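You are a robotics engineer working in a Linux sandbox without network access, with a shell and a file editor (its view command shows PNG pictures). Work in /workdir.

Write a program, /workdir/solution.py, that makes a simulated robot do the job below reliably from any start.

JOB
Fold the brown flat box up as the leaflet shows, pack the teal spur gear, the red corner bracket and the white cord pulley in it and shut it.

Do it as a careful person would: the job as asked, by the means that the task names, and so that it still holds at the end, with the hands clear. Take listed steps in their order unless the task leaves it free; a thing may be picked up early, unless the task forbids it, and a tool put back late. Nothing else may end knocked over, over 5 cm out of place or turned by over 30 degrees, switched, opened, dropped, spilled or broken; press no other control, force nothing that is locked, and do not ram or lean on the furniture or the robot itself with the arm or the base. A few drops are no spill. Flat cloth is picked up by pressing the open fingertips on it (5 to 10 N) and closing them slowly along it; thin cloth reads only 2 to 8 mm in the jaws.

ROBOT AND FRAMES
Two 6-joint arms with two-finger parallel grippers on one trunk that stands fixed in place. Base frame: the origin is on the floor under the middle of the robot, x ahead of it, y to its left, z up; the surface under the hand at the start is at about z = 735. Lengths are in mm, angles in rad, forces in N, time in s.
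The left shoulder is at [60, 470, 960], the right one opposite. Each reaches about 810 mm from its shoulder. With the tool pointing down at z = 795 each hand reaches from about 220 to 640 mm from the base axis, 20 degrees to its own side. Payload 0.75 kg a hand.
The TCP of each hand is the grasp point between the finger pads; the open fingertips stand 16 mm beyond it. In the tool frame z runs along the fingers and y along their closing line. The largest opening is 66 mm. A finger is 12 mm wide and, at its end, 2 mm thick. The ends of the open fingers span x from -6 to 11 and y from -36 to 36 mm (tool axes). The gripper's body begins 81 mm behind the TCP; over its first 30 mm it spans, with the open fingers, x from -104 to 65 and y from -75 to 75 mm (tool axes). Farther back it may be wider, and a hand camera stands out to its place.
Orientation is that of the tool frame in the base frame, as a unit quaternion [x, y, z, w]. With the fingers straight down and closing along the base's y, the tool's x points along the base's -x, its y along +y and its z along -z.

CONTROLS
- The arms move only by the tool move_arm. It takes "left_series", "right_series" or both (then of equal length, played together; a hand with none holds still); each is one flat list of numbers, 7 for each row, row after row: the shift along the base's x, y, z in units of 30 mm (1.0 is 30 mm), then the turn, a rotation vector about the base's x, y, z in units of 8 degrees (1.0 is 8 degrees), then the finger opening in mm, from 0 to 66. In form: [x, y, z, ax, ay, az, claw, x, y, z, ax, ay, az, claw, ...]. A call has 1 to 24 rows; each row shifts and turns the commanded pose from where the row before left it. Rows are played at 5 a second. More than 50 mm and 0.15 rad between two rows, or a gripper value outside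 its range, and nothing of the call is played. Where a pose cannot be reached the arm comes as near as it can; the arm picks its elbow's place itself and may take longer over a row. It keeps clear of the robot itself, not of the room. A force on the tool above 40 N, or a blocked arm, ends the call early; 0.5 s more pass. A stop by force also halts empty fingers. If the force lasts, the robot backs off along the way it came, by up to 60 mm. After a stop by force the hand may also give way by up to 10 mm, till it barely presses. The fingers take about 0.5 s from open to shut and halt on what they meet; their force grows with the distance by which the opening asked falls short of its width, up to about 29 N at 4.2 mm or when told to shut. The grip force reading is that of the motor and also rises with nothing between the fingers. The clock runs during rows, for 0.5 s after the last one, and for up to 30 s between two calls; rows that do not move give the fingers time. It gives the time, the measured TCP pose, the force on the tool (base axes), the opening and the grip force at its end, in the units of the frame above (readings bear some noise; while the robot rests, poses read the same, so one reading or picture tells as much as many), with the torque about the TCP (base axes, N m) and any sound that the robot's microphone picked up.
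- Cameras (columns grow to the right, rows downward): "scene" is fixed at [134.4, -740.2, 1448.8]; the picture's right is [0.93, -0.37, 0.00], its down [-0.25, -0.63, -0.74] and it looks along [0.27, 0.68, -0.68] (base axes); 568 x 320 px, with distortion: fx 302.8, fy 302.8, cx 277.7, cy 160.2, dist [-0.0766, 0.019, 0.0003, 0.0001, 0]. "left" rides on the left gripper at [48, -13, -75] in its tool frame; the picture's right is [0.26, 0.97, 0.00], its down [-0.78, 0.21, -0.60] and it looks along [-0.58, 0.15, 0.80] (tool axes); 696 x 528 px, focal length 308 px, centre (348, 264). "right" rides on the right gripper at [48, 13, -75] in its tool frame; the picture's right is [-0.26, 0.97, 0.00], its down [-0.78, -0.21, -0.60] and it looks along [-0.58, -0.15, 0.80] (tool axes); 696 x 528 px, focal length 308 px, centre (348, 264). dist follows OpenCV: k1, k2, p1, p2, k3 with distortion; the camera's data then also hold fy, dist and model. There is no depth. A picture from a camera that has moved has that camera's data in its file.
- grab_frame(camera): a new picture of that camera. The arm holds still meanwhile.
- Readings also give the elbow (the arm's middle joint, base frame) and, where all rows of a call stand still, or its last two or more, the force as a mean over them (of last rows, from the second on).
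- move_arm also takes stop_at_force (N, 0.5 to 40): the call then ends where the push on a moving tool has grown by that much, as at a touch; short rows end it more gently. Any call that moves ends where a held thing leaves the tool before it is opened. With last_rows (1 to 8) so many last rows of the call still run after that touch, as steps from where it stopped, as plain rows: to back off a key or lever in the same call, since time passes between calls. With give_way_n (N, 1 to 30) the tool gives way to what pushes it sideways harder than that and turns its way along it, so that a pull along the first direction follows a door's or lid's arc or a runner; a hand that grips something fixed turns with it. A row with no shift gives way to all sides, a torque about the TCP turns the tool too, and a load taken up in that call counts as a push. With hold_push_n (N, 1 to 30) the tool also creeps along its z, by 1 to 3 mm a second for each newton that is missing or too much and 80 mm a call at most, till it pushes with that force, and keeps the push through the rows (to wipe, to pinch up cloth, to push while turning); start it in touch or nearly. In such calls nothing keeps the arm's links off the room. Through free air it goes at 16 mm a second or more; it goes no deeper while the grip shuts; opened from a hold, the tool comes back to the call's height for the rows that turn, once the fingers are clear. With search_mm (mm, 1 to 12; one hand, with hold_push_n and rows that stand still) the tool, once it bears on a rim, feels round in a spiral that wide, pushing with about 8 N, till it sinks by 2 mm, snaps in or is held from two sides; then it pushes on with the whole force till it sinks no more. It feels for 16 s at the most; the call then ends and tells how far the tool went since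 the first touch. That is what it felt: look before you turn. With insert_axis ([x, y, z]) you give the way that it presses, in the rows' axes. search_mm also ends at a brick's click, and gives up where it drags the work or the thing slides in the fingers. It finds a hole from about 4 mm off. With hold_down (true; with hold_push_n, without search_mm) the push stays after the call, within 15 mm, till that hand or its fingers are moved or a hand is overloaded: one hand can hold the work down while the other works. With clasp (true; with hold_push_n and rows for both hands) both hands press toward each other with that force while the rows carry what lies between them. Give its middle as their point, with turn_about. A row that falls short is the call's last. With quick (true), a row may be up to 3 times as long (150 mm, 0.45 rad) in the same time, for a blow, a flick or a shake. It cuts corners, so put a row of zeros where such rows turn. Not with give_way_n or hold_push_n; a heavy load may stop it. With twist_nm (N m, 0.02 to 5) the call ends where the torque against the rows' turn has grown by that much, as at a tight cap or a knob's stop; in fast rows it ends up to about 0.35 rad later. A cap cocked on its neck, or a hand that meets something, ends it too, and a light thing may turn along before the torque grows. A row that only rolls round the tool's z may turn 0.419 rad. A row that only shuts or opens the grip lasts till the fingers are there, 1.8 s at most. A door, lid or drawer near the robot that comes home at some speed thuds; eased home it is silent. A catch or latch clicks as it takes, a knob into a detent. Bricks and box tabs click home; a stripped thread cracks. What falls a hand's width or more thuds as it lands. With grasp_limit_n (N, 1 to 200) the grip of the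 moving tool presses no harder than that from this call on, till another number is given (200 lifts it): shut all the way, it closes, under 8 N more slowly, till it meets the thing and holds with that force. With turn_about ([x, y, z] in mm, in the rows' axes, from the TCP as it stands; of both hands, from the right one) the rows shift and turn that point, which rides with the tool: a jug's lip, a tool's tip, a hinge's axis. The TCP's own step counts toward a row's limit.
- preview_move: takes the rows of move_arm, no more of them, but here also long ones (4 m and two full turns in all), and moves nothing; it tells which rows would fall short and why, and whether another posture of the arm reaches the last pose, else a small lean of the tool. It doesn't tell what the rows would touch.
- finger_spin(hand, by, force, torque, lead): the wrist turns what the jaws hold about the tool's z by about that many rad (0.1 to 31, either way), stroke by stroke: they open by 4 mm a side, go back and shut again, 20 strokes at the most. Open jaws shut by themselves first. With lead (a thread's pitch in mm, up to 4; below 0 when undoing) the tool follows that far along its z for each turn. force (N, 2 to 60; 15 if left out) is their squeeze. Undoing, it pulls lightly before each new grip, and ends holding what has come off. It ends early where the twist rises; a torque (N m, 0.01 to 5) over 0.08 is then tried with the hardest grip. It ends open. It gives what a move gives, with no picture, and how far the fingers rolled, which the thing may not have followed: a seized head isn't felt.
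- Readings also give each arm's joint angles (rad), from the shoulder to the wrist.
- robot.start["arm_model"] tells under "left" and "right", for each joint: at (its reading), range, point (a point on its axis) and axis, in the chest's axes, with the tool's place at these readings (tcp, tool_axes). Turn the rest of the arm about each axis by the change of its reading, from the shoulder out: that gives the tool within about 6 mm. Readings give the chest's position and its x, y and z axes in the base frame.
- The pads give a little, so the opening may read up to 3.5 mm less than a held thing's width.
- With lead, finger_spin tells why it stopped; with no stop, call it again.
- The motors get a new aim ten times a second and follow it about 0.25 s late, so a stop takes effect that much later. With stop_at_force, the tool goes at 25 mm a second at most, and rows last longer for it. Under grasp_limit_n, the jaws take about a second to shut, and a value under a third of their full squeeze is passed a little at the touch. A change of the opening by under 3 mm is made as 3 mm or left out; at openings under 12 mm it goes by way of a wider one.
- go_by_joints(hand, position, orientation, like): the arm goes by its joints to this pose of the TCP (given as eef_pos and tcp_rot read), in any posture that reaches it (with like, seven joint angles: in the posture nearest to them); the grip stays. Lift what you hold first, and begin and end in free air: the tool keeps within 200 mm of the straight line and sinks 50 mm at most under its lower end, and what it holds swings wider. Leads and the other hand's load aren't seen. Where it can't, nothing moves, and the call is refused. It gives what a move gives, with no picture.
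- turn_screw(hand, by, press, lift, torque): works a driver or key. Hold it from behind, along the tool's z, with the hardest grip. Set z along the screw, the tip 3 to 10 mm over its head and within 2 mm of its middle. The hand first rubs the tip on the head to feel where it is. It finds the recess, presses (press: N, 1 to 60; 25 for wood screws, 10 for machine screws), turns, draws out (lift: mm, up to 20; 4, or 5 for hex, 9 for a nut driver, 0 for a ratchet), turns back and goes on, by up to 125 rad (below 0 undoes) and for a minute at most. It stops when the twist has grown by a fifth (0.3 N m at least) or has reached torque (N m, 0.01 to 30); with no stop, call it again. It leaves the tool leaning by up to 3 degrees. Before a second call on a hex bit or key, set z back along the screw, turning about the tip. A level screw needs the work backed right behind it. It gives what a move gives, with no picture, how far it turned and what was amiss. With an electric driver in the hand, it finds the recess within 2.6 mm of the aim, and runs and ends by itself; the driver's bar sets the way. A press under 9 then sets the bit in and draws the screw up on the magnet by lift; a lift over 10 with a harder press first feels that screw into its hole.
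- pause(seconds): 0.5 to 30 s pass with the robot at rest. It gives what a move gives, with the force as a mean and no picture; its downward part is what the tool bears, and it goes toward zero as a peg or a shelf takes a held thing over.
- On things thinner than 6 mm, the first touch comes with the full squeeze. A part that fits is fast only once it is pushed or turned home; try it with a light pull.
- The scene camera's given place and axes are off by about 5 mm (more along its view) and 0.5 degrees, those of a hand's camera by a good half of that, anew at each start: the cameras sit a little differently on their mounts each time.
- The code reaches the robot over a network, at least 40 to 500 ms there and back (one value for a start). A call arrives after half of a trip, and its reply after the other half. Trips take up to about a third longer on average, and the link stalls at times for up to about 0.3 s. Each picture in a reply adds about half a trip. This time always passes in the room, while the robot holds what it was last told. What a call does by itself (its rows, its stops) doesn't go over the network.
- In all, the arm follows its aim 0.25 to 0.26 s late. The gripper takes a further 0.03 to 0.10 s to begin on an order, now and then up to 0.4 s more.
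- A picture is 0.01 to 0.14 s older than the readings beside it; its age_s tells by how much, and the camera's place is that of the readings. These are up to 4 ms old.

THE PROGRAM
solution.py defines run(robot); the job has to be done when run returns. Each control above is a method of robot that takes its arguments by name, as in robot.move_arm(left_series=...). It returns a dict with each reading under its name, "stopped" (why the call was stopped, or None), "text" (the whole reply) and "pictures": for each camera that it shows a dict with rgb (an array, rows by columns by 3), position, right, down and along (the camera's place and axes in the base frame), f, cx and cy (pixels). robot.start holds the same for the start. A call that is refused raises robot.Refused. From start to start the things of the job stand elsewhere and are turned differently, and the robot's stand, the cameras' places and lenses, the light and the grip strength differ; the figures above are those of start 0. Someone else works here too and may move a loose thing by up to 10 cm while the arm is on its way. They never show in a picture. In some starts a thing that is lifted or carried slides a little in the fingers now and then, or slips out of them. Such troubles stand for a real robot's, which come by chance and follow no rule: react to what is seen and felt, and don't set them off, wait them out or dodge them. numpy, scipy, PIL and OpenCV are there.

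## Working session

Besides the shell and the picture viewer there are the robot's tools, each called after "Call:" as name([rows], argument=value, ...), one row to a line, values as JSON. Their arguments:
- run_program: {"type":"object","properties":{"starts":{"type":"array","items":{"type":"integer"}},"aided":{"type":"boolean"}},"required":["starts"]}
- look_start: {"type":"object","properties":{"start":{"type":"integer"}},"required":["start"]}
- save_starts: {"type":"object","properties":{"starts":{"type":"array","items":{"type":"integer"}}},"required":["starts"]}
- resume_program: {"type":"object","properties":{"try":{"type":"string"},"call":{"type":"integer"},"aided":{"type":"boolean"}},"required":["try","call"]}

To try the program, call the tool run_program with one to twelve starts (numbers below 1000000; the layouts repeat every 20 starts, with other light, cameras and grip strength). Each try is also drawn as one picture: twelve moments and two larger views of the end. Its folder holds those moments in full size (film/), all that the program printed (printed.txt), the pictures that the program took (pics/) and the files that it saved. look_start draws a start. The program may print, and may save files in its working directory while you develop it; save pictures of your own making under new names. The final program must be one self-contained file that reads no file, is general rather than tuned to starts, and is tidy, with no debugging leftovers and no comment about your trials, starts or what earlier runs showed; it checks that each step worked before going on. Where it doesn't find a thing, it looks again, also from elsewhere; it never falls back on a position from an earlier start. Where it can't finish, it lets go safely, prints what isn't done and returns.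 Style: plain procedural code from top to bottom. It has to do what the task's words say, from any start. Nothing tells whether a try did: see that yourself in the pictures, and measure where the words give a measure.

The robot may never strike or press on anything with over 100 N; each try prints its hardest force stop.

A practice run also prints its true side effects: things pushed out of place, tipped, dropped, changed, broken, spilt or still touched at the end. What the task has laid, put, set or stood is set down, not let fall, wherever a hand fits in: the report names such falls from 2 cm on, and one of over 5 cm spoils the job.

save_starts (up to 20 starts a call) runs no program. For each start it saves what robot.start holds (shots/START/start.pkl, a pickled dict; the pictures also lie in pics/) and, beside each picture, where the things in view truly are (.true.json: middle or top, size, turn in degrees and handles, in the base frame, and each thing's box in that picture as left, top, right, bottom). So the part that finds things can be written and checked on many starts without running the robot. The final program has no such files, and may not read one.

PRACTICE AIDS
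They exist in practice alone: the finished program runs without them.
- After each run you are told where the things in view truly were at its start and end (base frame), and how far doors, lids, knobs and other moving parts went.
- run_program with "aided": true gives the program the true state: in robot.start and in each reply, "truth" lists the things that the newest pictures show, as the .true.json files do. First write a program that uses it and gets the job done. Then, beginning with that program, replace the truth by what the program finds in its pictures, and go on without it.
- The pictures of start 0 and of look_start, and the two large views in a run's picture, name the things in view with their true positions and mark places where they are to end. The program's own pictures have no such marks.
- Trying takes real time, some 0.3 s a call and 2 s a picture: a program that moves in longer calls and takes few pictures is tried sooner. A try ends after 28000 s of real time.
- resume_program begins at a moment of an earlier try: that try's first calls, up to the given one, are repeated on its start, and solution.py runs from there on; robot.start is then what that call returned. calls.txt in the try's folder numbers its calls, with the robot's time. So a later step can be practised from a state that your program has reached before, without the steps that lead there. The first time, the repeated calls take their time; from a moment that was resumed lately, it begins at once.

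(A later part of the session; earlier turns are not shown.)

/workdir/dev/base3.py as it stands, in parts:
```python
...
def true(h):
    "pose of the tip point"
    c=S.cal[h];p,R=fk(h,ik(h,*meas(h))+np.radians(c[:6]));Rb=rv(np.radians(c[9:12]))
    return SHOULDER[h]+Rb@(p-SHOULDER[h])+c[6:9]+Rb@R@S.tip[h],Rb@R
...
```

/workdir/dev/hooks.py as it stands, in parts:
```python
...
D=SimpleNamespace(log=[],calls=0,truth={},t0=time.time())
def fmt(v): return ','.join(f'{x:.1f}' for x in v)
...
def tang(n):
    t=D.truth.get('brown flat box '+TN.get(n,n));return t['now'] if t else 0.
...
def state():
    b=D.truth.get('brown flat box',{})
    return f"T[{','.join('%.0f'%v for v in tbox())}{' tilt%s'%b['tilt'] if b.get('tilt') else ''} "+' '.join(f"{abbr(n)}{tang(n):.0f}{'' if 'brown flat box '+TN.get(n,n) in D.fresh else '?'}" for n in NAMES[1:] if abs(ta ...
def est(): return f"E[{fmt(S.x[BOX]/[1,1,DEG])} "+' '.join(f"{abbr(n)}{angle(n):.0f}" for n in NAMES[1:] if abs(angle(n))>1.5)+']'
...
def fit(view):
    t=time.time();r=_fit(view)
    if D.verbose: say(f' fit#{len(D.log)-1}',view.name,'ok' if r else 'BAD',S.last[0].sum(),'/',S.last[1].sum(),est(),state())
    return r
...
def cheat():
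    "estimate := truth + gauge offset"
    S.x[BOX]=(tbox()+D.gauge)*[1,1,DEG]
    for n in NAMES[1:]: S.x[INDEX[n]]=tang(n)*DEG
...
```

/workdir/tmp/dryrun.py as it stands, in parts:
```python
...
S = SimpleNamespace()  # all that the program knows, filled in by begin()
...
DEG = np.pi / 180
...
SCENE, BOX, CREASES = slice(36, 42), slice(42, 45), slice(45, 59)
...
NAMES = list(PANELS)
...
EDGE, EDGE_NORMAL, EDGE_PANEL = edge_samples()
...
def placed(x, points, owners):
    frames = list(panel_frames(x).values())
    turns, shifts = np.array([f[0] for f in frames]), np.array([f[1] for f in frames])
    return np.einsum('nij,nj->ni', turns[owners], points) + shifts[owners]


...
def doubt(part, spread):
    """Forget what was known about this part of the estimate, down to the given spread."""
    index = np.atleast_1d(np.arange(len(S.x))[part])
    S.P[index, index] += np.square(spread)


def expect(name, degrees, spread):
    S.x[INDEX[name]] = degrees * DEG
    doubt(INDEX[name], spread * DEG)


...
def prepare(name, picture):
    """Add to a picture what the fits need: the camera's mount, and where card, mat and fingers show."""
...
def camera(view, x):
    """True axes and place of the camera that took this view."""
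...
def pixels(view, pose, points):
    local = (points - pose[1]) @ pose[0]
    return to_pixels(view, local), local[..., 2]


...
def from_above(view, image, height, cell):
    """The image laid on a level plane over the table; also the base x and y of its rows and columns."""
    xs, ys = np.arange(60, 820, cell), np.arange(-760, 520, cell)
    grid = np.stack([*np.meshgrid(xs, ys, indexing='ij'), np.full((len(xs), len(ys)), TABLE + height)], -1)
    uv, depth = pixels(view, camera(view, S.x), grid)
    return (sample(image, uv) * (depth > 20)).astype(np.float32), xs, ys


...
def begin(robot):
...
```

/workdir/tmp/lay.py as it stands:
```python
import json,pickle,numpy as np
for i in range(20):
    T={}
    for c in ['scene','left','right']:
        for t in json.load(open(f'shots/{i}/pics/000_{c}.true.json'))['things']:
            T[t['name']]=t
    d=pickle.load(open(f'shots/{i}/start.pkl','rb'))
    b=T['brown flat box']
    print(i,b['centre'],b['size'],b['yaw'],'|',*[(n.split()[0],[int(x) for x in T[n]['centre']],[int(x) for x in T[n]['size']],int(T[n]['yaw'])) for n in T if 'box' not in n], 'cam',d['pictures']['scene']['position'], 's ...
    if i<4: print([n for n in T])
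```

```bash
cd /workdir && for i in 5 6 7 8 9 10; do echo "--- x$i"; cat dev/x$i.py; done; echo; cat dev/lay.py; python3 dev/lay.py; ls runs
```

```text
--- x5
def main(robot):
    restore(robot,'/workdir/runs/020_start12/cp_cal.pkl');D.check=True
    fold_side('far side');snap('scene');say(state());clear_report('');cheat()
    checkpoint('far')
    fold_side('near side');snap('scene');say(state());clear_report('');cheat()
    checkpoint('near')
--- x6
def main(robot):
    restore(robot,'/workdir/runs/026_start12/cp_near.pkl');D.check=True
    peek('right',0,0);withdraw('right');peek('left',0,0);withdraw('left')
    slide(np.array([352,-15,0.]),{'left':(0,165),'right':(0,-200)});withdraw('left');withdraw('right')
    snap('scene');say(est(),state());cheat()
    peek('right',0,-60);withdraw('right');peek('left',0,60);withdraw('left')
    checkpoint('slid')
    fold_ears(1);snap('scene');say(est(),state());peek('left',0,60);withdraw('left');cheat()
    fold_ears(-1);snap('scene');say(est(),state());peek('right',0,-60);withdraw('right');cheat()
    checkpoint('ears')
--- x7
def main(robot):
    restore(robot,'/workdir/runs/027_start12/cp_ears.pkl');D.check=True
    roll_front_wall();snap('scene');say(est(),state());peek('left',0,60);withdraw('left');cheat()
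    checkpoint('wall')
--- x8
def main(robot):
    restore(robot,'/workdir/runs/035_start12/cp_wall.pkl');D.check=True
    raise_lid();snap('right');go_to('right',parked('right'),260);snap('scene');say(est(),state());cheat()
    checkpoint('lid')
--- x9
def main(robot):
    restore(robot,'/workdir/runs/040_start12/cp_lid.pkl');D.check=True
    move(left=aim(*S.aim['left'][:3]));R=box_tool(0,26,-90)
    move(left=[aim(at(0,10,15),S.aim['left'][1],0),aim(at(0,-45,15),R,0)]);hold('left',0,-45,R)
    fold_wing('far wing');snap('scene');say(est(),state());cheat()
    fold_wing('near wing');snap('scene');say(est(),state());cheat()
    checkpoint('wings')
    fold_flap();snap('right');go_to('right',parked('right'),280);withdraw('left');snap('scene');say(est(),state());cheat()
    peek('left',0,-60);withdraw('left')
    checkpoint('flap')
--- x10
def main(robot):
    restore(robot,'/workdir/runs/042_start12/cp_flap.pkl');D.check=False
    shut_lid();snap('scene');say(state());robot.pause(seconds=10);peek('left',0,0);say(state());withdraw('left')

import json,glob,numpy as np
for n in range(20):
    T={}
    for f in glob.glob(f'shots/{n}/pics/*.true.json'):
        d=json.load(open(f))
        for t in (d if isinstance(d,list) else d.get('things',d)): T[t['name']]=t
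    b=T['brown flat box'];c=np.array(b['centre'][:2]);yaw=(b['yaw']+360)%360-180;a=np.radians(yaw);R=np.array([[np.cos(a),-np.sin(a)],[np.sin(a),np.cos(a)]])
    s=f"{n:2d} box {c[0]:.0f},{c[1]:.0f},{yaw:.0f} "
    for k in ('teal spur gear','red corner bracket','white cord pulley'):
        if k in T:
            p=np.array(T[k]['centre'][:2]);q=R.T@(p-c);s+=f"| {k.split()[-1][:4]} {p[0]:.0f},{p[1]:.0f} ({q[0]:.0f},{q[1]:.0f}) "
    for k in T:
        if not k.startswith(('brown','teal','red c','white c')): s+=f"| {k[:12]} {T[k]['centre'][0]:.0f},{T[k]['centre'][1]:.0f},{T[k].get('yaw',0):.0f}"
    print(s)
 0 box 399,-103,2 | gear 566,233 (179,330) | brac 398,203 (10,306) | pull 473,208 (85,308) 
 1 box 395,-16,-27 | gear 349,333 (-199,290) | brac 526,231 (5,280) | pull 376,248 (-137,227) 
 2 box 450,-174,-3 | gear 376,187 (-93,357) | brac 464,91 (0,265) | pull 568,148 (101,328) 
 3 box 394,-111,18 | gear 310,184 (11,307) | brac 501,269 (219,328) | pull 514,100 (179,164) 
 4 box 474,-172,-20 | gear 355,204 (-240,313) | brac 306,21 (-224,124) | pull 537,82 (-28,260) 
 5 box 438,-76,-1 | gear 458,176 (16,252) | pull 593,210 (150,289) 
 6 box 468,-201,-1 | gear 446,144 (-28,345) | brac 332,23 (-140,222) | pull 577,158 (103,361) 
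 7 box 448,-131,-3 | gear 629,121 (168,261) | brac 435,132 (-27,262) | pull 323,256 (-145,380) 
 8 box 497,-9,6 | gear 295,-21 (-202,9) | brac 291,161 (-187,191) | pull 663,177 (185,168) 
 9 box 346,-61,-5 | gear 264,234 (-107,287) | brac 381,215 (11,278) | pull 456,172 (89,242) 
10 box 340,-31,12 | gear 476,249 (191,246) | brac 373,292 (99,309) | pull 249,208 (-39,253) 
11 box 416,-62,-32 | gear 484,189 (-75,249) | brac 310,229 (-244,191) | pull 400,186 (-145,202) 
12 box 406,-68,-13 | gear 505,209 (34,292) | brac 608,279 (119,384) | pull 377,234 (-96,288) 
13 box 414,-66,-36 | gear 417,180 (-142,201) | brac 404,273 (-207,268) | pull 273,159 (-246,99) 
14 box 342,-94,1 | gear 551,82 (212,172) | brac 461,141 (123,233) | pull 349,231 (13,325) 
15 box 463,-79,10 | gear 342,183 (-74,279) | brac 540,184 (121,246) | pull 416,157 (-5,241) 
16 box 454,-75,8 | gear 466,289 (63,359) | brac 612,173 (191,224) | pull 297,248 (-111,342) 
17 box 413,-158,-29 | gear 469,140 (-95,288) | brac 257,184 (-302,223) | pull 305,79 (-209,155) 
18 box 432,-192,-28 | gear 441,99 (-129,261) | brac 297,-15 (-202,93) | pull 309,160 (-274,253) 
19 box 406,-127,-1 | gear 422,232 (10,359) | brac 352,127 (-58,253) | pull 448,118 (38,246) 
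002_start7
003_start0
004_start10
005_start10
006_start10
007_start10
008_start10
009_start10
009_start3
010_start10
011_start10
012_start10
013_start10
014_start10
015_start10
016_start10
017_start10
018_start10
019_start10
020_start12
021_start12
022_start12
023_start11
023_start32
023_start9
024_start12
025_start12
026_start12
027_start12
028_start12
029_start12
030_start12
031_start12
032_start12
033_start12
034_start12
035_start12
036_start12
037_start12
038_start12
039_start12
040_start12
041_start12
042_start12
043_start12
```

View /workdir/start0/pics/000_scene.png

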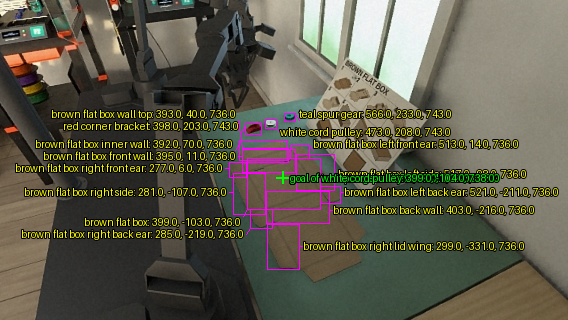

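```bash
cd /workdir && ls shots/0 shots/0/pics; python3 - <<'E'
import json,glob
for f in sorted(glob.glob('shots/0/pics/*.true.json')):
    d=json.load(open(f))
    for t in (d if isinstance(d,list) else d.get('things',d)):
        if not t['name'].startswith('brown flat box '): print(f[-22:],t)
E
cat dev/x4.py; cat dev/x3.py; ls runs/042_start12 runs/042_start12/pics
```

```text
shots/0:
pics
start.pkl

shots/0/pics:
000_left.json
000_left.png
000_left.true.json
000_right.json
000_right.png
000_right.true.json
000_scene.json
000_scene.png
000_scene.true.json
ics/000_left.true.json {'name': 'brown flat box', 'centre': [399.0, -103.0, 736.0], 'size': [183.0, 173.0, 3.0], 'yaw': -178.0, 'tilt': 0, 'foot_top_z': [735.0, 738.0], 'box': [0, 66, 19, 115]}
ics/000_left.true.json {'name': 'teal spur gear', 'centre': [566.0, 233.0, 743.0], 'size': [47.0, 47.0, 17.0], 'yaw': -23.0, 'tilt': 0, 'foot_top_z': [735.0, 752.0], 'box': [246, 224, 288, 263]}
ics/000_left.true.json {'name': 'red corner bracket', 'centre': [398.0, 203.0, 743.0], 'size': [56.0, 30.0, 17.0], 'yaw': -174.0, 'tilt': 0, 'foot_top_z': [735.0, 752.0], 'box': [232, 32, 273, 114]}
ics/000_left.true.json {'name': 'white cord pulley', 'centre': [473.0, 208.0, 743.0], 'size': [42.0, 42.0, 16.0], 'yaw': -98.0, 'tilt': 0, 'foot_top_z': [735.0, 751.0], 'box': [228, 138, 274, 185]}
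cs/000_right.true.json {'name': 'brown flat box', 'centre': [399.0, -103.0, 736.0], 'size': [183.0, 173.0, 3.0], 'yaw': -178.0, 'tilt': 0, 'foot_top_z': [735.0, 738.0], 'box': [224, 107, 398, 272]}
cs/000_right.true.json {'name': 'teal spur gear', 'centre': [566.0, 233.0, 743.0], 'size': [47.0, 47.0, 17.0], 'yaw': -23.0, 'tilt': 0, 'foot_top_z': [735.0, 752.0]}
cs/000_right.true.json {'name': 'red corner bracket', 'centre': [398.0, 203.0, 743.0], 'size': [56.0, 30.0, 17.0], 'yaw': -174.0, 'tilt': 0, 'foot_top_z': [735.0, 752.0], 'box': [554, 110, 592, 160]}
cs/000_right.true.json {'name': 'white cord pulley', 'centre': [473.0, 208.0, 743.0], 'size': [42.0, 42.0, 16.0], 'yaw': -98.0, 'tilt': 0, 'foot_top_z': [735.0, 751.0]}
cs/000_scene.true.json {'name': 'brown flat box', 'centre': [399.0, -103.0, 736.0], 'size': [183.0, 173.0, 3.0], 'yaw': -178.0, 'tilt': 0, 'foot_top_z': [735.0, 738.0], 'box': [247, 158, 320, 209]}
cs/000_scene.true.json {'name': 'teal spur gear', 'centre': [566.0, 233.0, 743.0], 'size': [47.0, 47.0, 17.0], 'yaw': -23.0, 'tilt': 0, 'foot_top_z': [735.0, 752.0], 'box': [284, 113, 295, 121]}
cs/000_scene.true.json {'name': 'red corner bracket', 'centre': [398.0, 203.0, 743.0], 'size': [56.0, 30.0, 17.0], 'yaw': -174.0, 'tilt': 0, 'foot_top_z': [735.0, 752.0], 'box': [245, 123, 261, 134]}
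cs/000_scene.true.json {'name': 'white cord pulley', 'centre': [473.0, 208.0, 743.0], 'size': [42.0, 42.0, 16.0], 'yaw': -98.0, 'tilt': 0, 'foot_top_z': [735.0, 751.0], 'box': [265, 119, 276, 128]}
def main(robot):
    restore(robot,'/workdir/runs/020_start12/cp_cal.pkl');cheat();D.verbose=False
    for grip,F,d,turn,Y in ((0,8,(-30,30),0,-80),(66,8,(30,-30),0,-80),(66,16,(-30,30),0,-80),(66,4,(30,-30),0,-80),(66,10,(0,0),20,-80),(66,10,(0,0),-20,-113)):
        cheat();R=box_tool(90);p=at(0,Y,3)
        go_to('right',aim(p+12*UP,R,grip),40)
        move(step=4,right=[aim(p,R,grip),aim(p,R,grip,-F*UP)]);b0=tbox();p0=where('right')
        move(step=6,wait=1,right=aim(p+[*d,0],rot_z(turn*DEG)@R,grip,-F*UP))
        say(grip,F,d,turn,'hand',where('right')-p0,'box',tbox()-b0)
        move(right=aim(*S.aim['right'][:3]));move(right=aim(where('right')+30*UP,R,grip))
def regrip(name,hand,holder):
    m=1;cheat()
    hold(holder, -30 * m, -55 * m, box_tool(-85 * m, 28, -85 * m), 28)
    R, out = box_tool(90 * m), box_axes()[:, 0] * m
    go_to(hand,aim(at(m * (152 - 33), -62 * m, 60), R, OPEN))
    path = [aim(at(m * (150 - 33), -62 * m, 10), R, OPEN)]
    for a, z, grip in ((30, 14, 66), (45, 24, 66), (60, 30, 56), (75, 28, 36), (88, 24, 16)):
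        path.append(aim(at(m * (93 + 53 * np.cos(a * DEG) - grip / 2), -62 * m, z), R, grip, -out * 3 * (a > 30)))
    move(step=6, **{hand: path})
    point, R = (114 * m, -62 * m), astride(90 + 90 * m, 1)
    move(wait=3, **{hand: aim(*riding(name, 90, point, R), 0)})
    ease(holder);withdraw(holder);rep('pinched',hand)
    return point,R
def main(robot):
    restore(robot,'/workdir/runs/020_start12/cp_far.pkl');name='far side'
    point,R=regrip(name,'right','left')
    def turn(a0,a1): move(step=8, wait=1, right= [aim(*riding(name, a, point, R), 0) for a in np.linspace(a0,a1, int(abs(a1-a0) / 5) + 2)])
    for top,wait in ((107,0),(107,5),(107,25),(130,0),(130,10)):
        turn(90,top);rep(('top',top,wait),'right');say('  tq',np.array(S.reply['right_ft_torque'])*100,S.reply['time_s'])
        if wait: S.reply=robot.pause(seconds=wait)
        turn(top,90)
        place,RR=riding(name,90,point,R)
        move(wait=3,right=aim(place,RR,66));rep('open','right');S.reply=robot.pause(seconds=3);rep('3s later','right')
        cheat()
        if tang(name)<66:
            move(right=aim(place+60*UP,RR,66));snap('scene');rep('free','right');point,R=regrip(name,'right','left')
        else:
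            hold('left', -30, -55, box_tool(-85, 28, -85), 28)
            move(wait=3,right=aim(*riding(name,90,point,R),0));ease('left');withdraw('left')
runs/042_start12:
calls.txt
cp_flap.pkl
cp_wings.pkl
dbg.txt
film
film.png
log.pkl
pics
printed.txt
solution.py

runs/042_start12/pics:
308_scene.json
308_scene.png
323_scene.json
323_scene.png
329_scene.json
329_scene.png
331_scene.json
331_scene.png
335_right.json
335_right.png
336_scene.json
336_scene.png
346_scene.json
346_scene.png
352_scene.json
352_scene.png
356_scene.json
356_scene.png
360_right.json
360_right.png
361_scene.json
361_scene.png
371_right.json
371_right.png
376_scene.json
376_scene.png
378_left.json
378_left.png
```

```bash
cd /workdir && python3 - <<'E'
import json,glob,cv2,numpy as np
rows=[]
for n in range(20):
    d=json.load(open(f'shots/{n}/pics/000_left.true.json'));d=d if isinstance(d,list) else d.get('things',d)
    im=cv2.imread(f'shots/{n}/pics/000_left.png');row=[]
    for k in ('teal spur gear','red corner bracket','white cord pulley'):
        t=[t for t in d if t['name']==k and 'box' in t]
        c=np.zeros((120,120,3),np.uint8)
        if t:
            l,tp,r,b=t[0]['box'];cx,cy=(l+r)//2,(tp+b)//2
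            P=cv2.copyMakeBorder(im,60,60,60,60,0);c=cv2.resize(P[cy+15:cy+105,cx+15:cx+105],(120,120),interpolation=cv2.INTER_CUBIC)
            print(n,k,t[0]['size'],t[0]['yaw'],end='; ')
        row.append(c)
    print()
    rows.append(np.vstack(row))
cv2.imwrite('tmp/s.png',np.vstack([np.hstack(rows[:10]),np.hstack(rows[10:])]))
E
```

```text
0 teal spur gear [47.0, 47.0, 17.0] -23.0; 0 red corner bracket [56.0, 30.0, 17.0] -174.0; 0 white cord pulley [42.0, 42.0, 16.0] -98.0; 
1 red corner bracket [56.0, 30.0, 17.0] -34.0; 
2 teal spur gear [47.0, 47.0, 17.0] -83.0; 2 red corner bracket [56.0, 30.0, 17.0] -105.0; 2 white cord pulley [42.0, 42.0, 16.0] 25.0; 
3 teal spur gear [47.0, 47.0, 17.0] 67.0; 3 red corner bracket [56.0, 30.0, 17.0] -143.0; 3 white cord pulley [42.0, 42.0, 16.0] -59.0; 
4 teal spur gear [47.0, 47.0, 17.0] 53.0; 4 red corner bracket [56.0, 30.0, 17.0] 19.0; 4 white cord pulley [42.0, 42.0, 16.0] 159.0; 
5 teal spur gear [47.0, 47.0, 17.0] -166.0; 5 white cord pulley [42.0, 42.0, 16.0] -149.0; 
6 teal spur gear [47.0, 47.0, 17.0] -86.0; 6 red corner bracket [56.0, 30.0, 17.0] 152.0; 6 white cord pulley [42.0, 42.0, 16.0] 102.0; 
7 teal spur gear [47.0, 47.0, 17.0] -133.0; 7 red corner bracket [56.0, 30.0, 17.0] 83.0; 7 white cord pulley [42.0, 42.0, 16.0] 12.0; 
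8 white cord pulley [42.0, 42.0, 16.0] -174.0; 
9 teal spur gear [47.0, 47.0, 17.0] -113.0; 9 red corner bracket [56.0, 30.0, 17.0] 30.0; 9 white cord pulley [42.0, 42.0, 16.0] 156.0; 
10 teal spur gear [47.0, 47.0, 17.0] -40.0; 10 red corner bracket [56.0, 30.0, 17.0] 169.0; 
11 teal spur gear [47.0, 47.0, 17.0] -175.0; 11 red corner bracket [56.0, 30.0, 17.0] 118.0; 11 white cord pulley [42.0, 42.0, 16.0] 27.0; 
12 teal spur gear [47.0, 47.0, 17.0] -57.0; 12 red corner bracket [56.0, 30.0, 17.0] 165.0; 12 white cord pulley [42.0, 42.0, 16.0] 77.0; 
13 teal spur gear [47.0, 47.0, 17.0] 139.0; 13 red corner bracket [56.0, 30.0, 17.0] 131.0; 
14 red corner bracket [56.0, 30.0, 17.0] 18.0; 14 white cord pulley [42.0, 42.0, 16.0] 33.0; 
15 teal spur gear [47.0, 47.0, 17.0] 145.0; 15 red corner bracket [56.0, 30.0, 17.0] -164.0; 15 white cord pulley [42.0, 42.0, 16.0] -87.0; 
16 teal spur gear [47.0, 47.0, 17.0] -171.0; 16 red corner bracket [56.0, 30.0, 17.0] 174.0; 
17 teal spur gear [47.0, 47.0, 17.0] 29.0; 17 red corner bracket [56.0, 30.0, 17.0] 136.0; 17 white cord pulley [42.0, 42.0, 16.0] -4.0; 
18 teal spur gear [47.0, 47.0, 17.0] -152.0; 18 red corner bracket [56.0, 30.0, 17.0] -85.0; 18 white cord pulley [42.0, 42.0, 16.0] 149.0; 
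19 teal spur gear [47.0, 47.0, 17.0] 46.0; 19 red corner bracket [56.0, 30.0, 17.0] 12.0; 19 white cord pulley [42.0, 42.0, 16.0] 77.0; 
```

View /workdir/tmp/s.png

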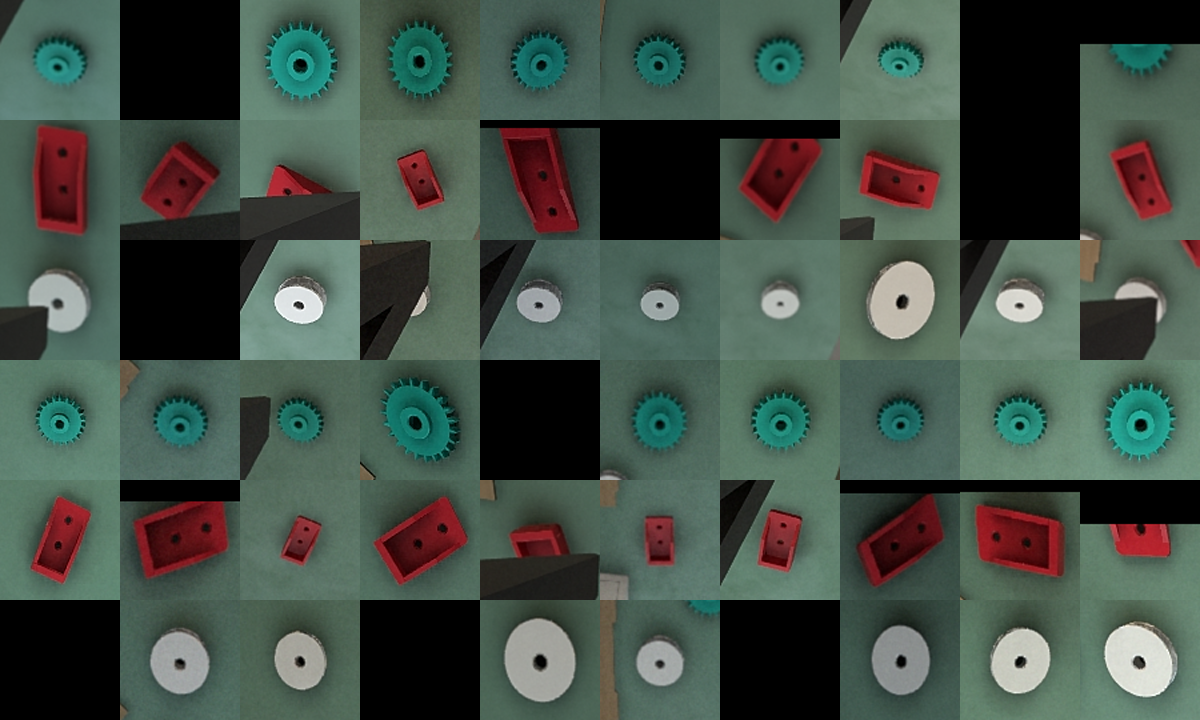

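```bash
cd /workdir && ls -la --time-style=full-iso runs/023_start*/dbg.txt runs/023_start*/film.png runs/023_start*/solution.py; tail -n2 runs/023_start*/dbg.txt; for r in 026 027 035 040 042 043; do tail -n1 runs/${r}_start12/dbg.txt; tail -n1 runs/${r}_start12/calls.txt | cut -c1-100; done; nproc; python3 - <<'E'
import pickle,glob
for r in sorted(glob.glob('runs/0[234]*/log.pkl')):
    try:
        L=pickle.load(open(r,'rb'));print(r[5:8],''.join(e['name'][0] for e in L))
    except Exception as e: print(r,e)
E
```

```text
-rw-r--r-- 1 agent agent    1809 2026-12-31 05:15:28.764423749 +0000 runs/023_start11/dbg.txt
-rw-r--r-- 1 agent agent 1314999 1970-01-01 00:00:00.000000000 +0000 runs/023_start11/film.png
-rw-r--r-- 1 agent agent   34391 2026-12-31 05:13:29.616626151 +0000 runs/023_start11/solution.py
-rw-r--r-- 1 agent agent    1809 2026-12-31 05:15:25.320423604 +0000 runs/023_start32/dbg.txt
-rw-r--r-- 1 agent agent 1235133 1970-01-01 00:00:00.000000000 +0000 runs/023_start32/film.png
-rw-r--r-- 1 agent agent   34391 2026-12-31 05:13:28.529308414 +0000 runs/023_start32/solution.py
-rw-r--r-- 1 agent agent    1003 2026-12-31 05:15:53.420424789 +0000 runs/023_start9/dbg.txt
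-rw-r--r-- 1 agent agent 1258967 1970-01-01 00:00:00.000000000 +0000 runs/023_start9/film.png
-rw-r--r-- 1 agent agent   34391 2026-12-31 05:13:28.648744419 +0000 runs/023_start9/solution.py
==> runs/023_start11/dbg.txt <==
== checkpoint far call 72
real 119 calls 72

==> runs/023_start32/dbg.txt <==
== checkpoint far call 71
real 116 calls 71

==> runs/023_start9/dbg.txt <==
== checkpoint far call 81
real 144 calls 81
real 139 calls 54
99 176.5 s grab_frame
real 333 calls 86
185 399.1 s move_arm
real 83 calls 40
225 488.6 s move_arm
real 80 calls 30
255 553.0 s grab_frame
real 204 calls 70
325 726.8 s move_arm
real 248 calls 41
366 802.5 s move_arm
2
020 srrrrrrrrrrllllllllllsss
021 s
022 sss
023 srrrrrrrrrrllllllllllsss
023 srrrrrrrrrrllllllllllsss
023 srrrrrrrrrrllllllllllsss
024 
025 ss
026 ss
027 rlsrlslsr
028 sl
029 sl
030 sl
031 sl
032 sl
033 sl
034 sl
035 sl
036 s
037 ssssssrs
038 sssssssrs
039 sssssssrs
040 sssssssrrs
041 sssrssssrsrs
042 sssrssssrsrsl
043 ssssllllllllsl
```

```bash
cd /workdir && cat > dev/off.py <<'E'
# offline helpers: exec(open('dev/off.py').read())
import glob,pickle,sys,copy
for f in sorted(glob.glob('/workdir/src/[a-y]_*.py'))+['/workdir/dev/hooks.py']: exec(compile(open(f).read(),f,'exec'))
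say=lambda *a:print(*[fmt(x) if isinstance(x,np.ndarray) else x for x in a])
D.verbose=False
def load(run): return pickle.load(open(glob.glob(f'/workdir/runs/{run}*/log.pkl')[0],'rb'))
def enter(e):
    vars(S).update(copy.deepcopy(e['S']));D.truth=e['truth'];D.fresh=e['truth'];return prepare(e['name'],e['pic'])
def draw(v,x=None,col=(255,255,0),im=None,scale=1):
    x=S.x if x is None else x
    if im is None: im=cv2.resize(np.ascontiguousarray(v.rgb.astype(np.uint8)[...,::-1]),None,fx=scale,fy=scale,interpolation=cv2.INTER_CUBIC)
    uv,d=pixels(v,camera(v,x),placed(x,EDGE,EDGE_PANEL))
    for p in uv[d>20]: cv2.circle(im,tuple(np.clip(np.round((p+.5)*scale-.5),-9999,9999).astype(int)),0,col,-1)
    return im
def sheet(ims,cols,w,out='/workdir/tmp/s.png'):
    h=max(int(i.shape[0]*w/i.shape[1]) for i in ims);T=[]
    for i in ims:
        r=cv2.resize(i,(w,int(i.shape[0]*w/i.shape[1])),interpolation=cv2.INTER_AREA);T.append(cv2.copyMakeBorder(r,0,h-len(r),0,0,0))
    T+=[T[0]*0]*(-len(T)%cols);cv2.imwrite(out,np.vstack([np.hstack(T[i:i+cols]) for i in range(0,len(T),cols)]))
E
cat > tmp/t1.py <<'E'
exec(open('dev/off.py').read())
ims=[]
for run,idx in (('027',(0,1,3,4,6,8)),('035',(1,)),('042',(12,)),('043',(13,))):
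    L=load(run)
    for i in idx:
        v=enter(L[i]);cheat();S.x[BOX]+=[6,-5,.02];doubt(BOX,[8,8,2*DEG])
        for n in NAMES[1:]:
            if abs(tang(n))>3: expect(n,tang(n)+5,6)
        r=fit(v);print(run,i,v.name,bool(r),S.last[0].sum(),S.last[1].sum(),est(),state())
        ims.append(draw(v))
sheet(ims,3,640)
E
python3 tmp/t1.py
```

```text
027 0 right True 156 196 E[411.3,-75.6,-13.6 FS86 NS91 FFE-14 FBE-13 NFE-6 NBE-6] T[408,-70,-13 FS87 NS86 FFE-13 FBE-13 NFE-11 NBE-11]
027 1 left True 228 236 E[412.3,-75.7,-13.7 FS86 NS90 FFE-14 FBE-12 NFE-6 NBE-11] T[408,-70,-13 FS87 NS86 FFE-13 FBE-13 NFE-11 NBE-11]
027 3 right True 149 168 E[366.2,-18.9,-1.8 FS86 NS92 FFE-13 FBE-12 NFE-6 NBE2] T[362,-13,-2 FS87 NS86 FFE-13 FBE-13 NFE-11 NBE-11]
027 4 left True 164 185 E[365.8,-18.8,-1.9 FS86 NS90 FFE-7 FBE-13 NBE-6] T[362,-13,-2 FS87 NS86 FFE-13 FBE-13 NFE-11 NBE-11]
027 6 left True 196 206 E[365.9,-18.4,-1.6 FS86 NS91 FFE98 FBE-12 NFE92 NBE-6] T[362,-13,-2 FS87 NS85 FFE87 FBE-13 NFE87 NBE-10]
027 8 right True 143 152 E[365.4,-18.7,-1.8 FS85 NS90 FFE85 FBE101 NFE92 NBE92] T[362,-14,-2 FS86 NS85 FFE87 FBE87 NFE87 NBE87]
035 1 left True 171 216 E[368.2,-14.5,-2.7 FS88 NS94 FFE95 FBE86 NFE95 NBE92 FW85 WT85 IW104] T[364,-8,-2 FS89 NS89 FFE90 FBE87 NFE90 NBE87 FW90 WT80 IW99]
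042 12 left True 138 156 E[370.0,-16.8,-1.5 FS87 NS89 FFE95 FBE88 NFE95 NBE93 FW87 WT84 IW105 BW39 L21 FW101 NW101 FL62] T[366,-10,-1 FS89 NS89 FFE90 FBE87 NFE90 NBE87 FW90 WT80 IW99 BW38 L16 FW97 NW96 FL57]
043 13 left True 175 232 E[366.7,5.3,-1.1 FS94 NS92 FFE95 FBE94 NFE95 NBE95 FW89 WT86 IW103 BW89 L94 FW103 NW101 FL91] T[362,11,-1 FS90 NS90 FFE90 FBE90 NFE90 NBE90 FW90 WT81 IW98 BW89 L94 FW97 NW96 FL86]
```

View /workdir/tmp/s.png

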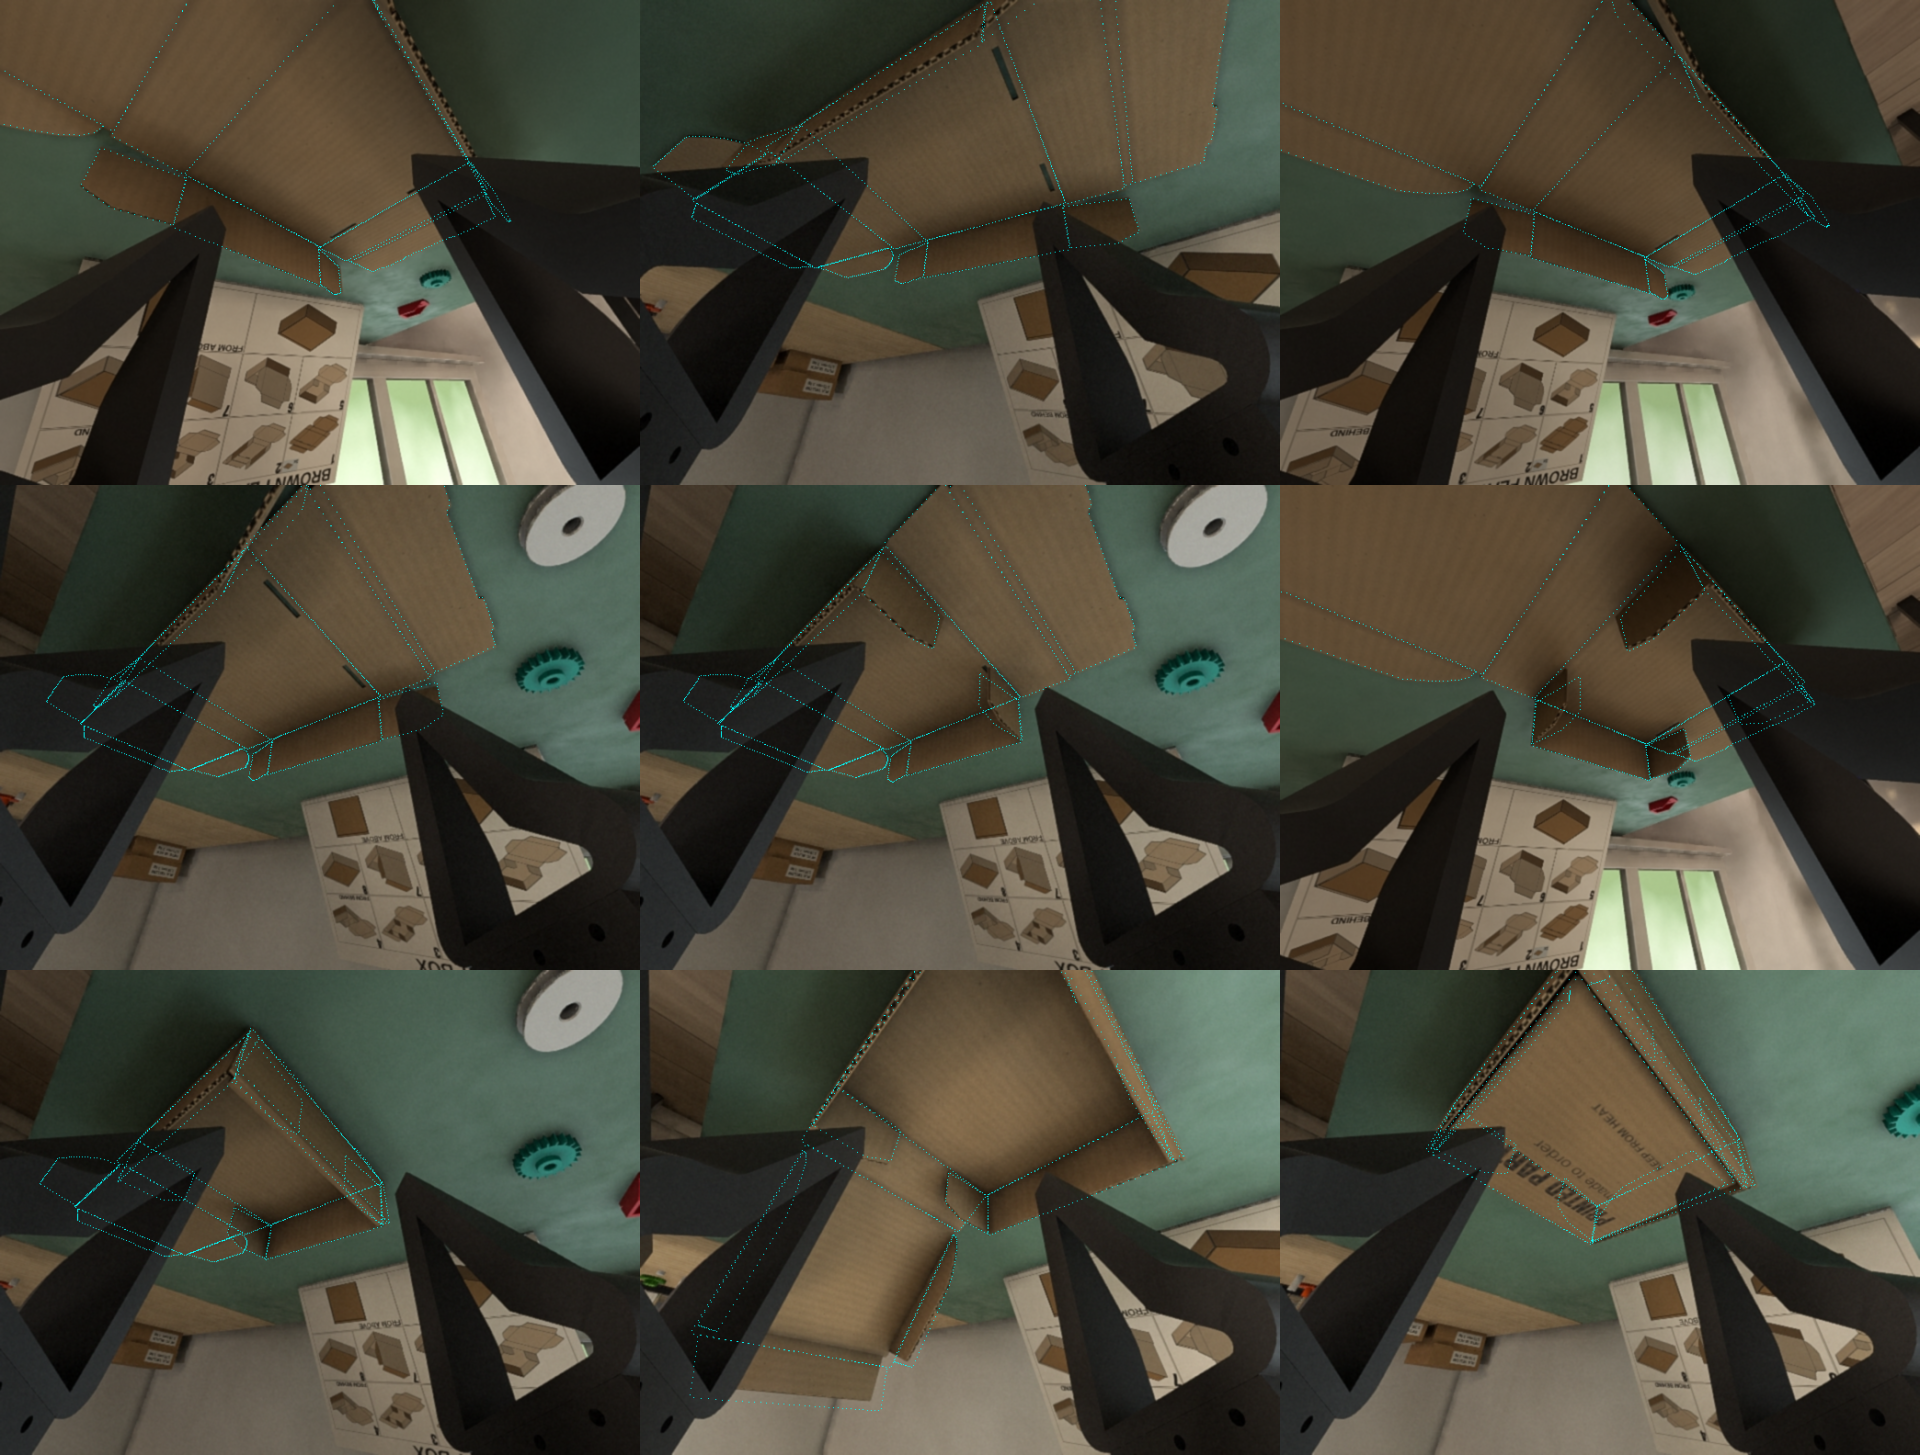

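```bash
cd /workdir && cat dev/x1.py dev/x2.py; cat runs/023_start9/dbg.txt | head -30; cat dev/d7.py; head -c 1500 runs/023_start9/printed.txt
```

```text
def main(robot):
    begin(robot)
    say(os.getcwd(),os.path.exists('/workdir/NOTES.md'))
    move(free=True,left=parked('left'),right=parked('right'))
    v=snap('scene');b=find_blank([v]);S.x[BOX]=b[1:];say(b[0],est(),state());fit(v)
    for h in ('right','left'):
        calibrate(h);move(free=True,**{h:parked(h)})
        c=S.x[ARM[h]];say(h,c[:6]/DEG,c[6:9],c[9:12]/DEG,c[12:15],c[15:]/DEG)
    checkpoint('cal')
def main(robot):
    begin(robot)
    move(free=True,left=parked('left'),right=parked('right'))
    D.verbose=False
    v=snap('scene');b=find_blank([v]);S.x[BOX]=b[1:];say(b[0],est(),state());fit(v)
    for h in ('right','left'):
        r=calibrate(h);move(free=True,**{h:parked(h)})
        c=S.x[ARM[h]];say(r,h,c[:6]/DEG,c[6:9],c[9:12]/DEG,c[12:15],c[15:]/DEG,est())
    D.verbose=True
    snap('scene')
    checkpoint('cal')
    fold_side('far side','right','left')
    withdraw('right');snap('scene')
    checkpoint('far')
3486.8 E[350.0,-60.0,-6.0 ] T[346,-61,-5 ]
True right -0.3,-0.3,0.1,1.0,-1.1,4.4 0.3,-0.9,1.5 0.1,0.2,-0.0 1.9,0.9,0.4 0.1,-0.1,0.0 E[349.3,-61.7,-5.3 ]
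True left -0.2,-0.4,-0.1,0.9,-0.8,-0.3 0.3,0.9,0.0 -0.1,0.6,0.0 -0.6,0.2,0.3 0.1,-0.2,-0.2 E[349.1,-61.8,-5.3 ]
== checkpoint cal call 45
land r 145.4,-60.8,2.9 e -0.9,-1.2,-2.4 T[346,-63,-5 ]
12 r 144.1,-61.8,11.9 e -0.5,-0.2,-0.3 T[346,-63,-6 FS10]
24 r 140.7,-62.8,22.5 e -0.4,0.8,-0.3 T[346,-63,-6 FS22]
36 r 134.7,-63.1,34.2 e 0.2,1.1,-2.3 T[346,-63,-6 FS36]
48 r 128.3,-63.5,41.5 e -0.6,1.5,-1.3 T[345,-64,-6 FS46]
held r 126.8,-63.9,42.6 e 0.9,1.9,-2.4 T[345,-64,-6 FS48]
lifted r 130.3,-63.8,44.5 e 0.5,-0.1,-1.9 T[345,-64,-6 FS25]
pushed r 90.4,-62.1,33.7 e -3.6,0.1,-5.7 T[345,-64,-6 FS81]
pinched r 93.1,-61.6,33.7 e -1.6,-0.4,-3.7 T[346,-64,-6 FS88]
over r 70.2,-61.3,23.3 e -0.6,-0.7,-3.5 T[347,-64,-6 FS140 FFE-7 FBE-7]
4.0,22.0,-2.0
bent r 92.4,-63.2,75.1 e -0.9,1.2,-0.1 T[348,-65,-5 FS83]
== checkpoint far call 81
real 144 calls 81
dry((364,-8,-2))
for n in NAMES:
    if 'side' in n or 'ear' in n.split()[-1] or n in('front wall','wall top','inner wall'): expect(n,90,1)
raise_lid();expect('back wall',38,1);expect('lid',16,1)
hold('left',0,-45,box_tool(0,26,-90));clear_report('hold')
fold_wing('far wing');fold_wing('near wing');fold_flap()
```

```bash
cd /workdir && cat > tmp/t2.py <<'E'
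exec(open('dev/off.py').read())
import json
st={k:[] for k in ('gear','bracket','pulley','mat')}
for n in range(20):
  s=pickle.load(open(f'shots/{n}/start.pkl','rb'))
  for cam in ('left','right','scene'):
    d=json.load(open(f'shots/{n}/pics/000_{cam}.true.json'));d=d if isinstance(d,list) else d.get('things',d)
    im=cv2.GaussianBlur(np.asarray(s['pictures'][cam]['rgb'],np.float32),(0,0),.7)+4
    if cam=='scene': continue
    for t in d:
        k=t['name'].split()[-1]
        if k in st and 'box' in t:
            l,tp,r,b=t['box']
            if r-l<20 or b-tp<20 or min(l,tp)<12: continue
            c=np.median(im[(3*tp+b)//4:(tp+3*b)//4,(3*l+r)//4:(l+3*r)//4].reshape(-1,3),0);m=np.median(im[tp-10:tp-4,l:r].reshape(-1,3),0)
            st[k].append([c[0]/c[1],c[2]/c[1],c[1],c[1]/m[1]]);st['mat'].append([m[0]/m[1],m[2]/m[1],m[1],1])
np.set_printoptions(precision=2,suppress=True)
for k,v in st.items(): print(k,len(v));print(np.percentile(v,[0,5,15,50,85,95,100],axis=0).T)
E
python3 tmp/t2.py
```

```text
gear 23
[[  0.18   0.19   0.21   0.26   0.29   0.31   0.38]
 [  0.84   0.85   0.87   0.9    0.93   0.94   0.94]
 [ 48.84  52.51  97.5  108.99 135.14 135.73 149.09]
 [  0.45   0.57   1.04   1.15   1.26   1.29   1.42]]
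bracket 20
[[ 2.4   2.43  2.57  3.46  3.86  4.13  4.45]
 [ 1.05  1.08  1.09  1.14  1.2   1.21  1.22]
 [17.46 22.76 24.48 34.5  46.57 47.82 48.4 ]
 [ 0.21  0.25  0.26  0.34  0.41  0.51  1.08]]
pulley 22
[[  0.93   0.95   0.95   0.99   1.01   1.03   1.05]
 [  0.92   0.93   0.95   0.98   1.     1.     1.02]
 [ 61.41  83.34 147.55 172.35 204.2  225.95 230.4 ]
 [  0.65   0.87   1.82   2.     2.31   2.48   2.59]]
mat 65
[[  0.74   0.74   0.75   0.78   0.82   0.84   1.04]
 [  0.8    0.81   0.83   0.86   0.88   0.9    0.92]
 [ 26.92  72.45  78.1   94.7  116.66 124.03 128.98]
 [  1.     1.     1.     1.     1.     1.     1.  ]]
```

```bash
cd /workdir && cat > tmp/t3.py <<'E'
exec(open('dev/off.py').read())
ims=[]
for n in range(20):
    s=pickle.load(open(f'shots/{n}/start.pkl','rb'));begin(SimpleNamespace(start=s))
    v=prepare('scene',s['pictures']['scene'])
    im=np.dstack([from_above(v,v.rgb[...,c],0,2.)[0] for c in (2,1,0)]).astype(np.uint8).copy()
    P=lambda x,y:(int((y+760)/2),int((x-60)/2))
    for pose,col in (((400,-90,-10),(0,255,255)),((352,-15,0),(255,0,255))):
        S.x[BOX]=np.array(pose)*[1,1,DEG]
        for p in placed(S.x,EDGE,EDGE_PANEL): cv2.circle(im,P(*p[:2]),0,col,-1)
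    cv2.circle(im,P(60,470),300,(0,0,255),1)
    for x in range(200,801,100):
        for y in range(-400,501,100): cv2.circle(im,P(x,y),2,(255,255,255),-1)
    im=np.ascontiguousarray(im[::-1,::-1][:330,:400]);cv2.putText(im,str(n),(5,25),0,.9,(0,255,255),2);ims.append(im)
sheet(ims,5,380)
E
python3 tmp/t3.py
```

```text
(no output)
```

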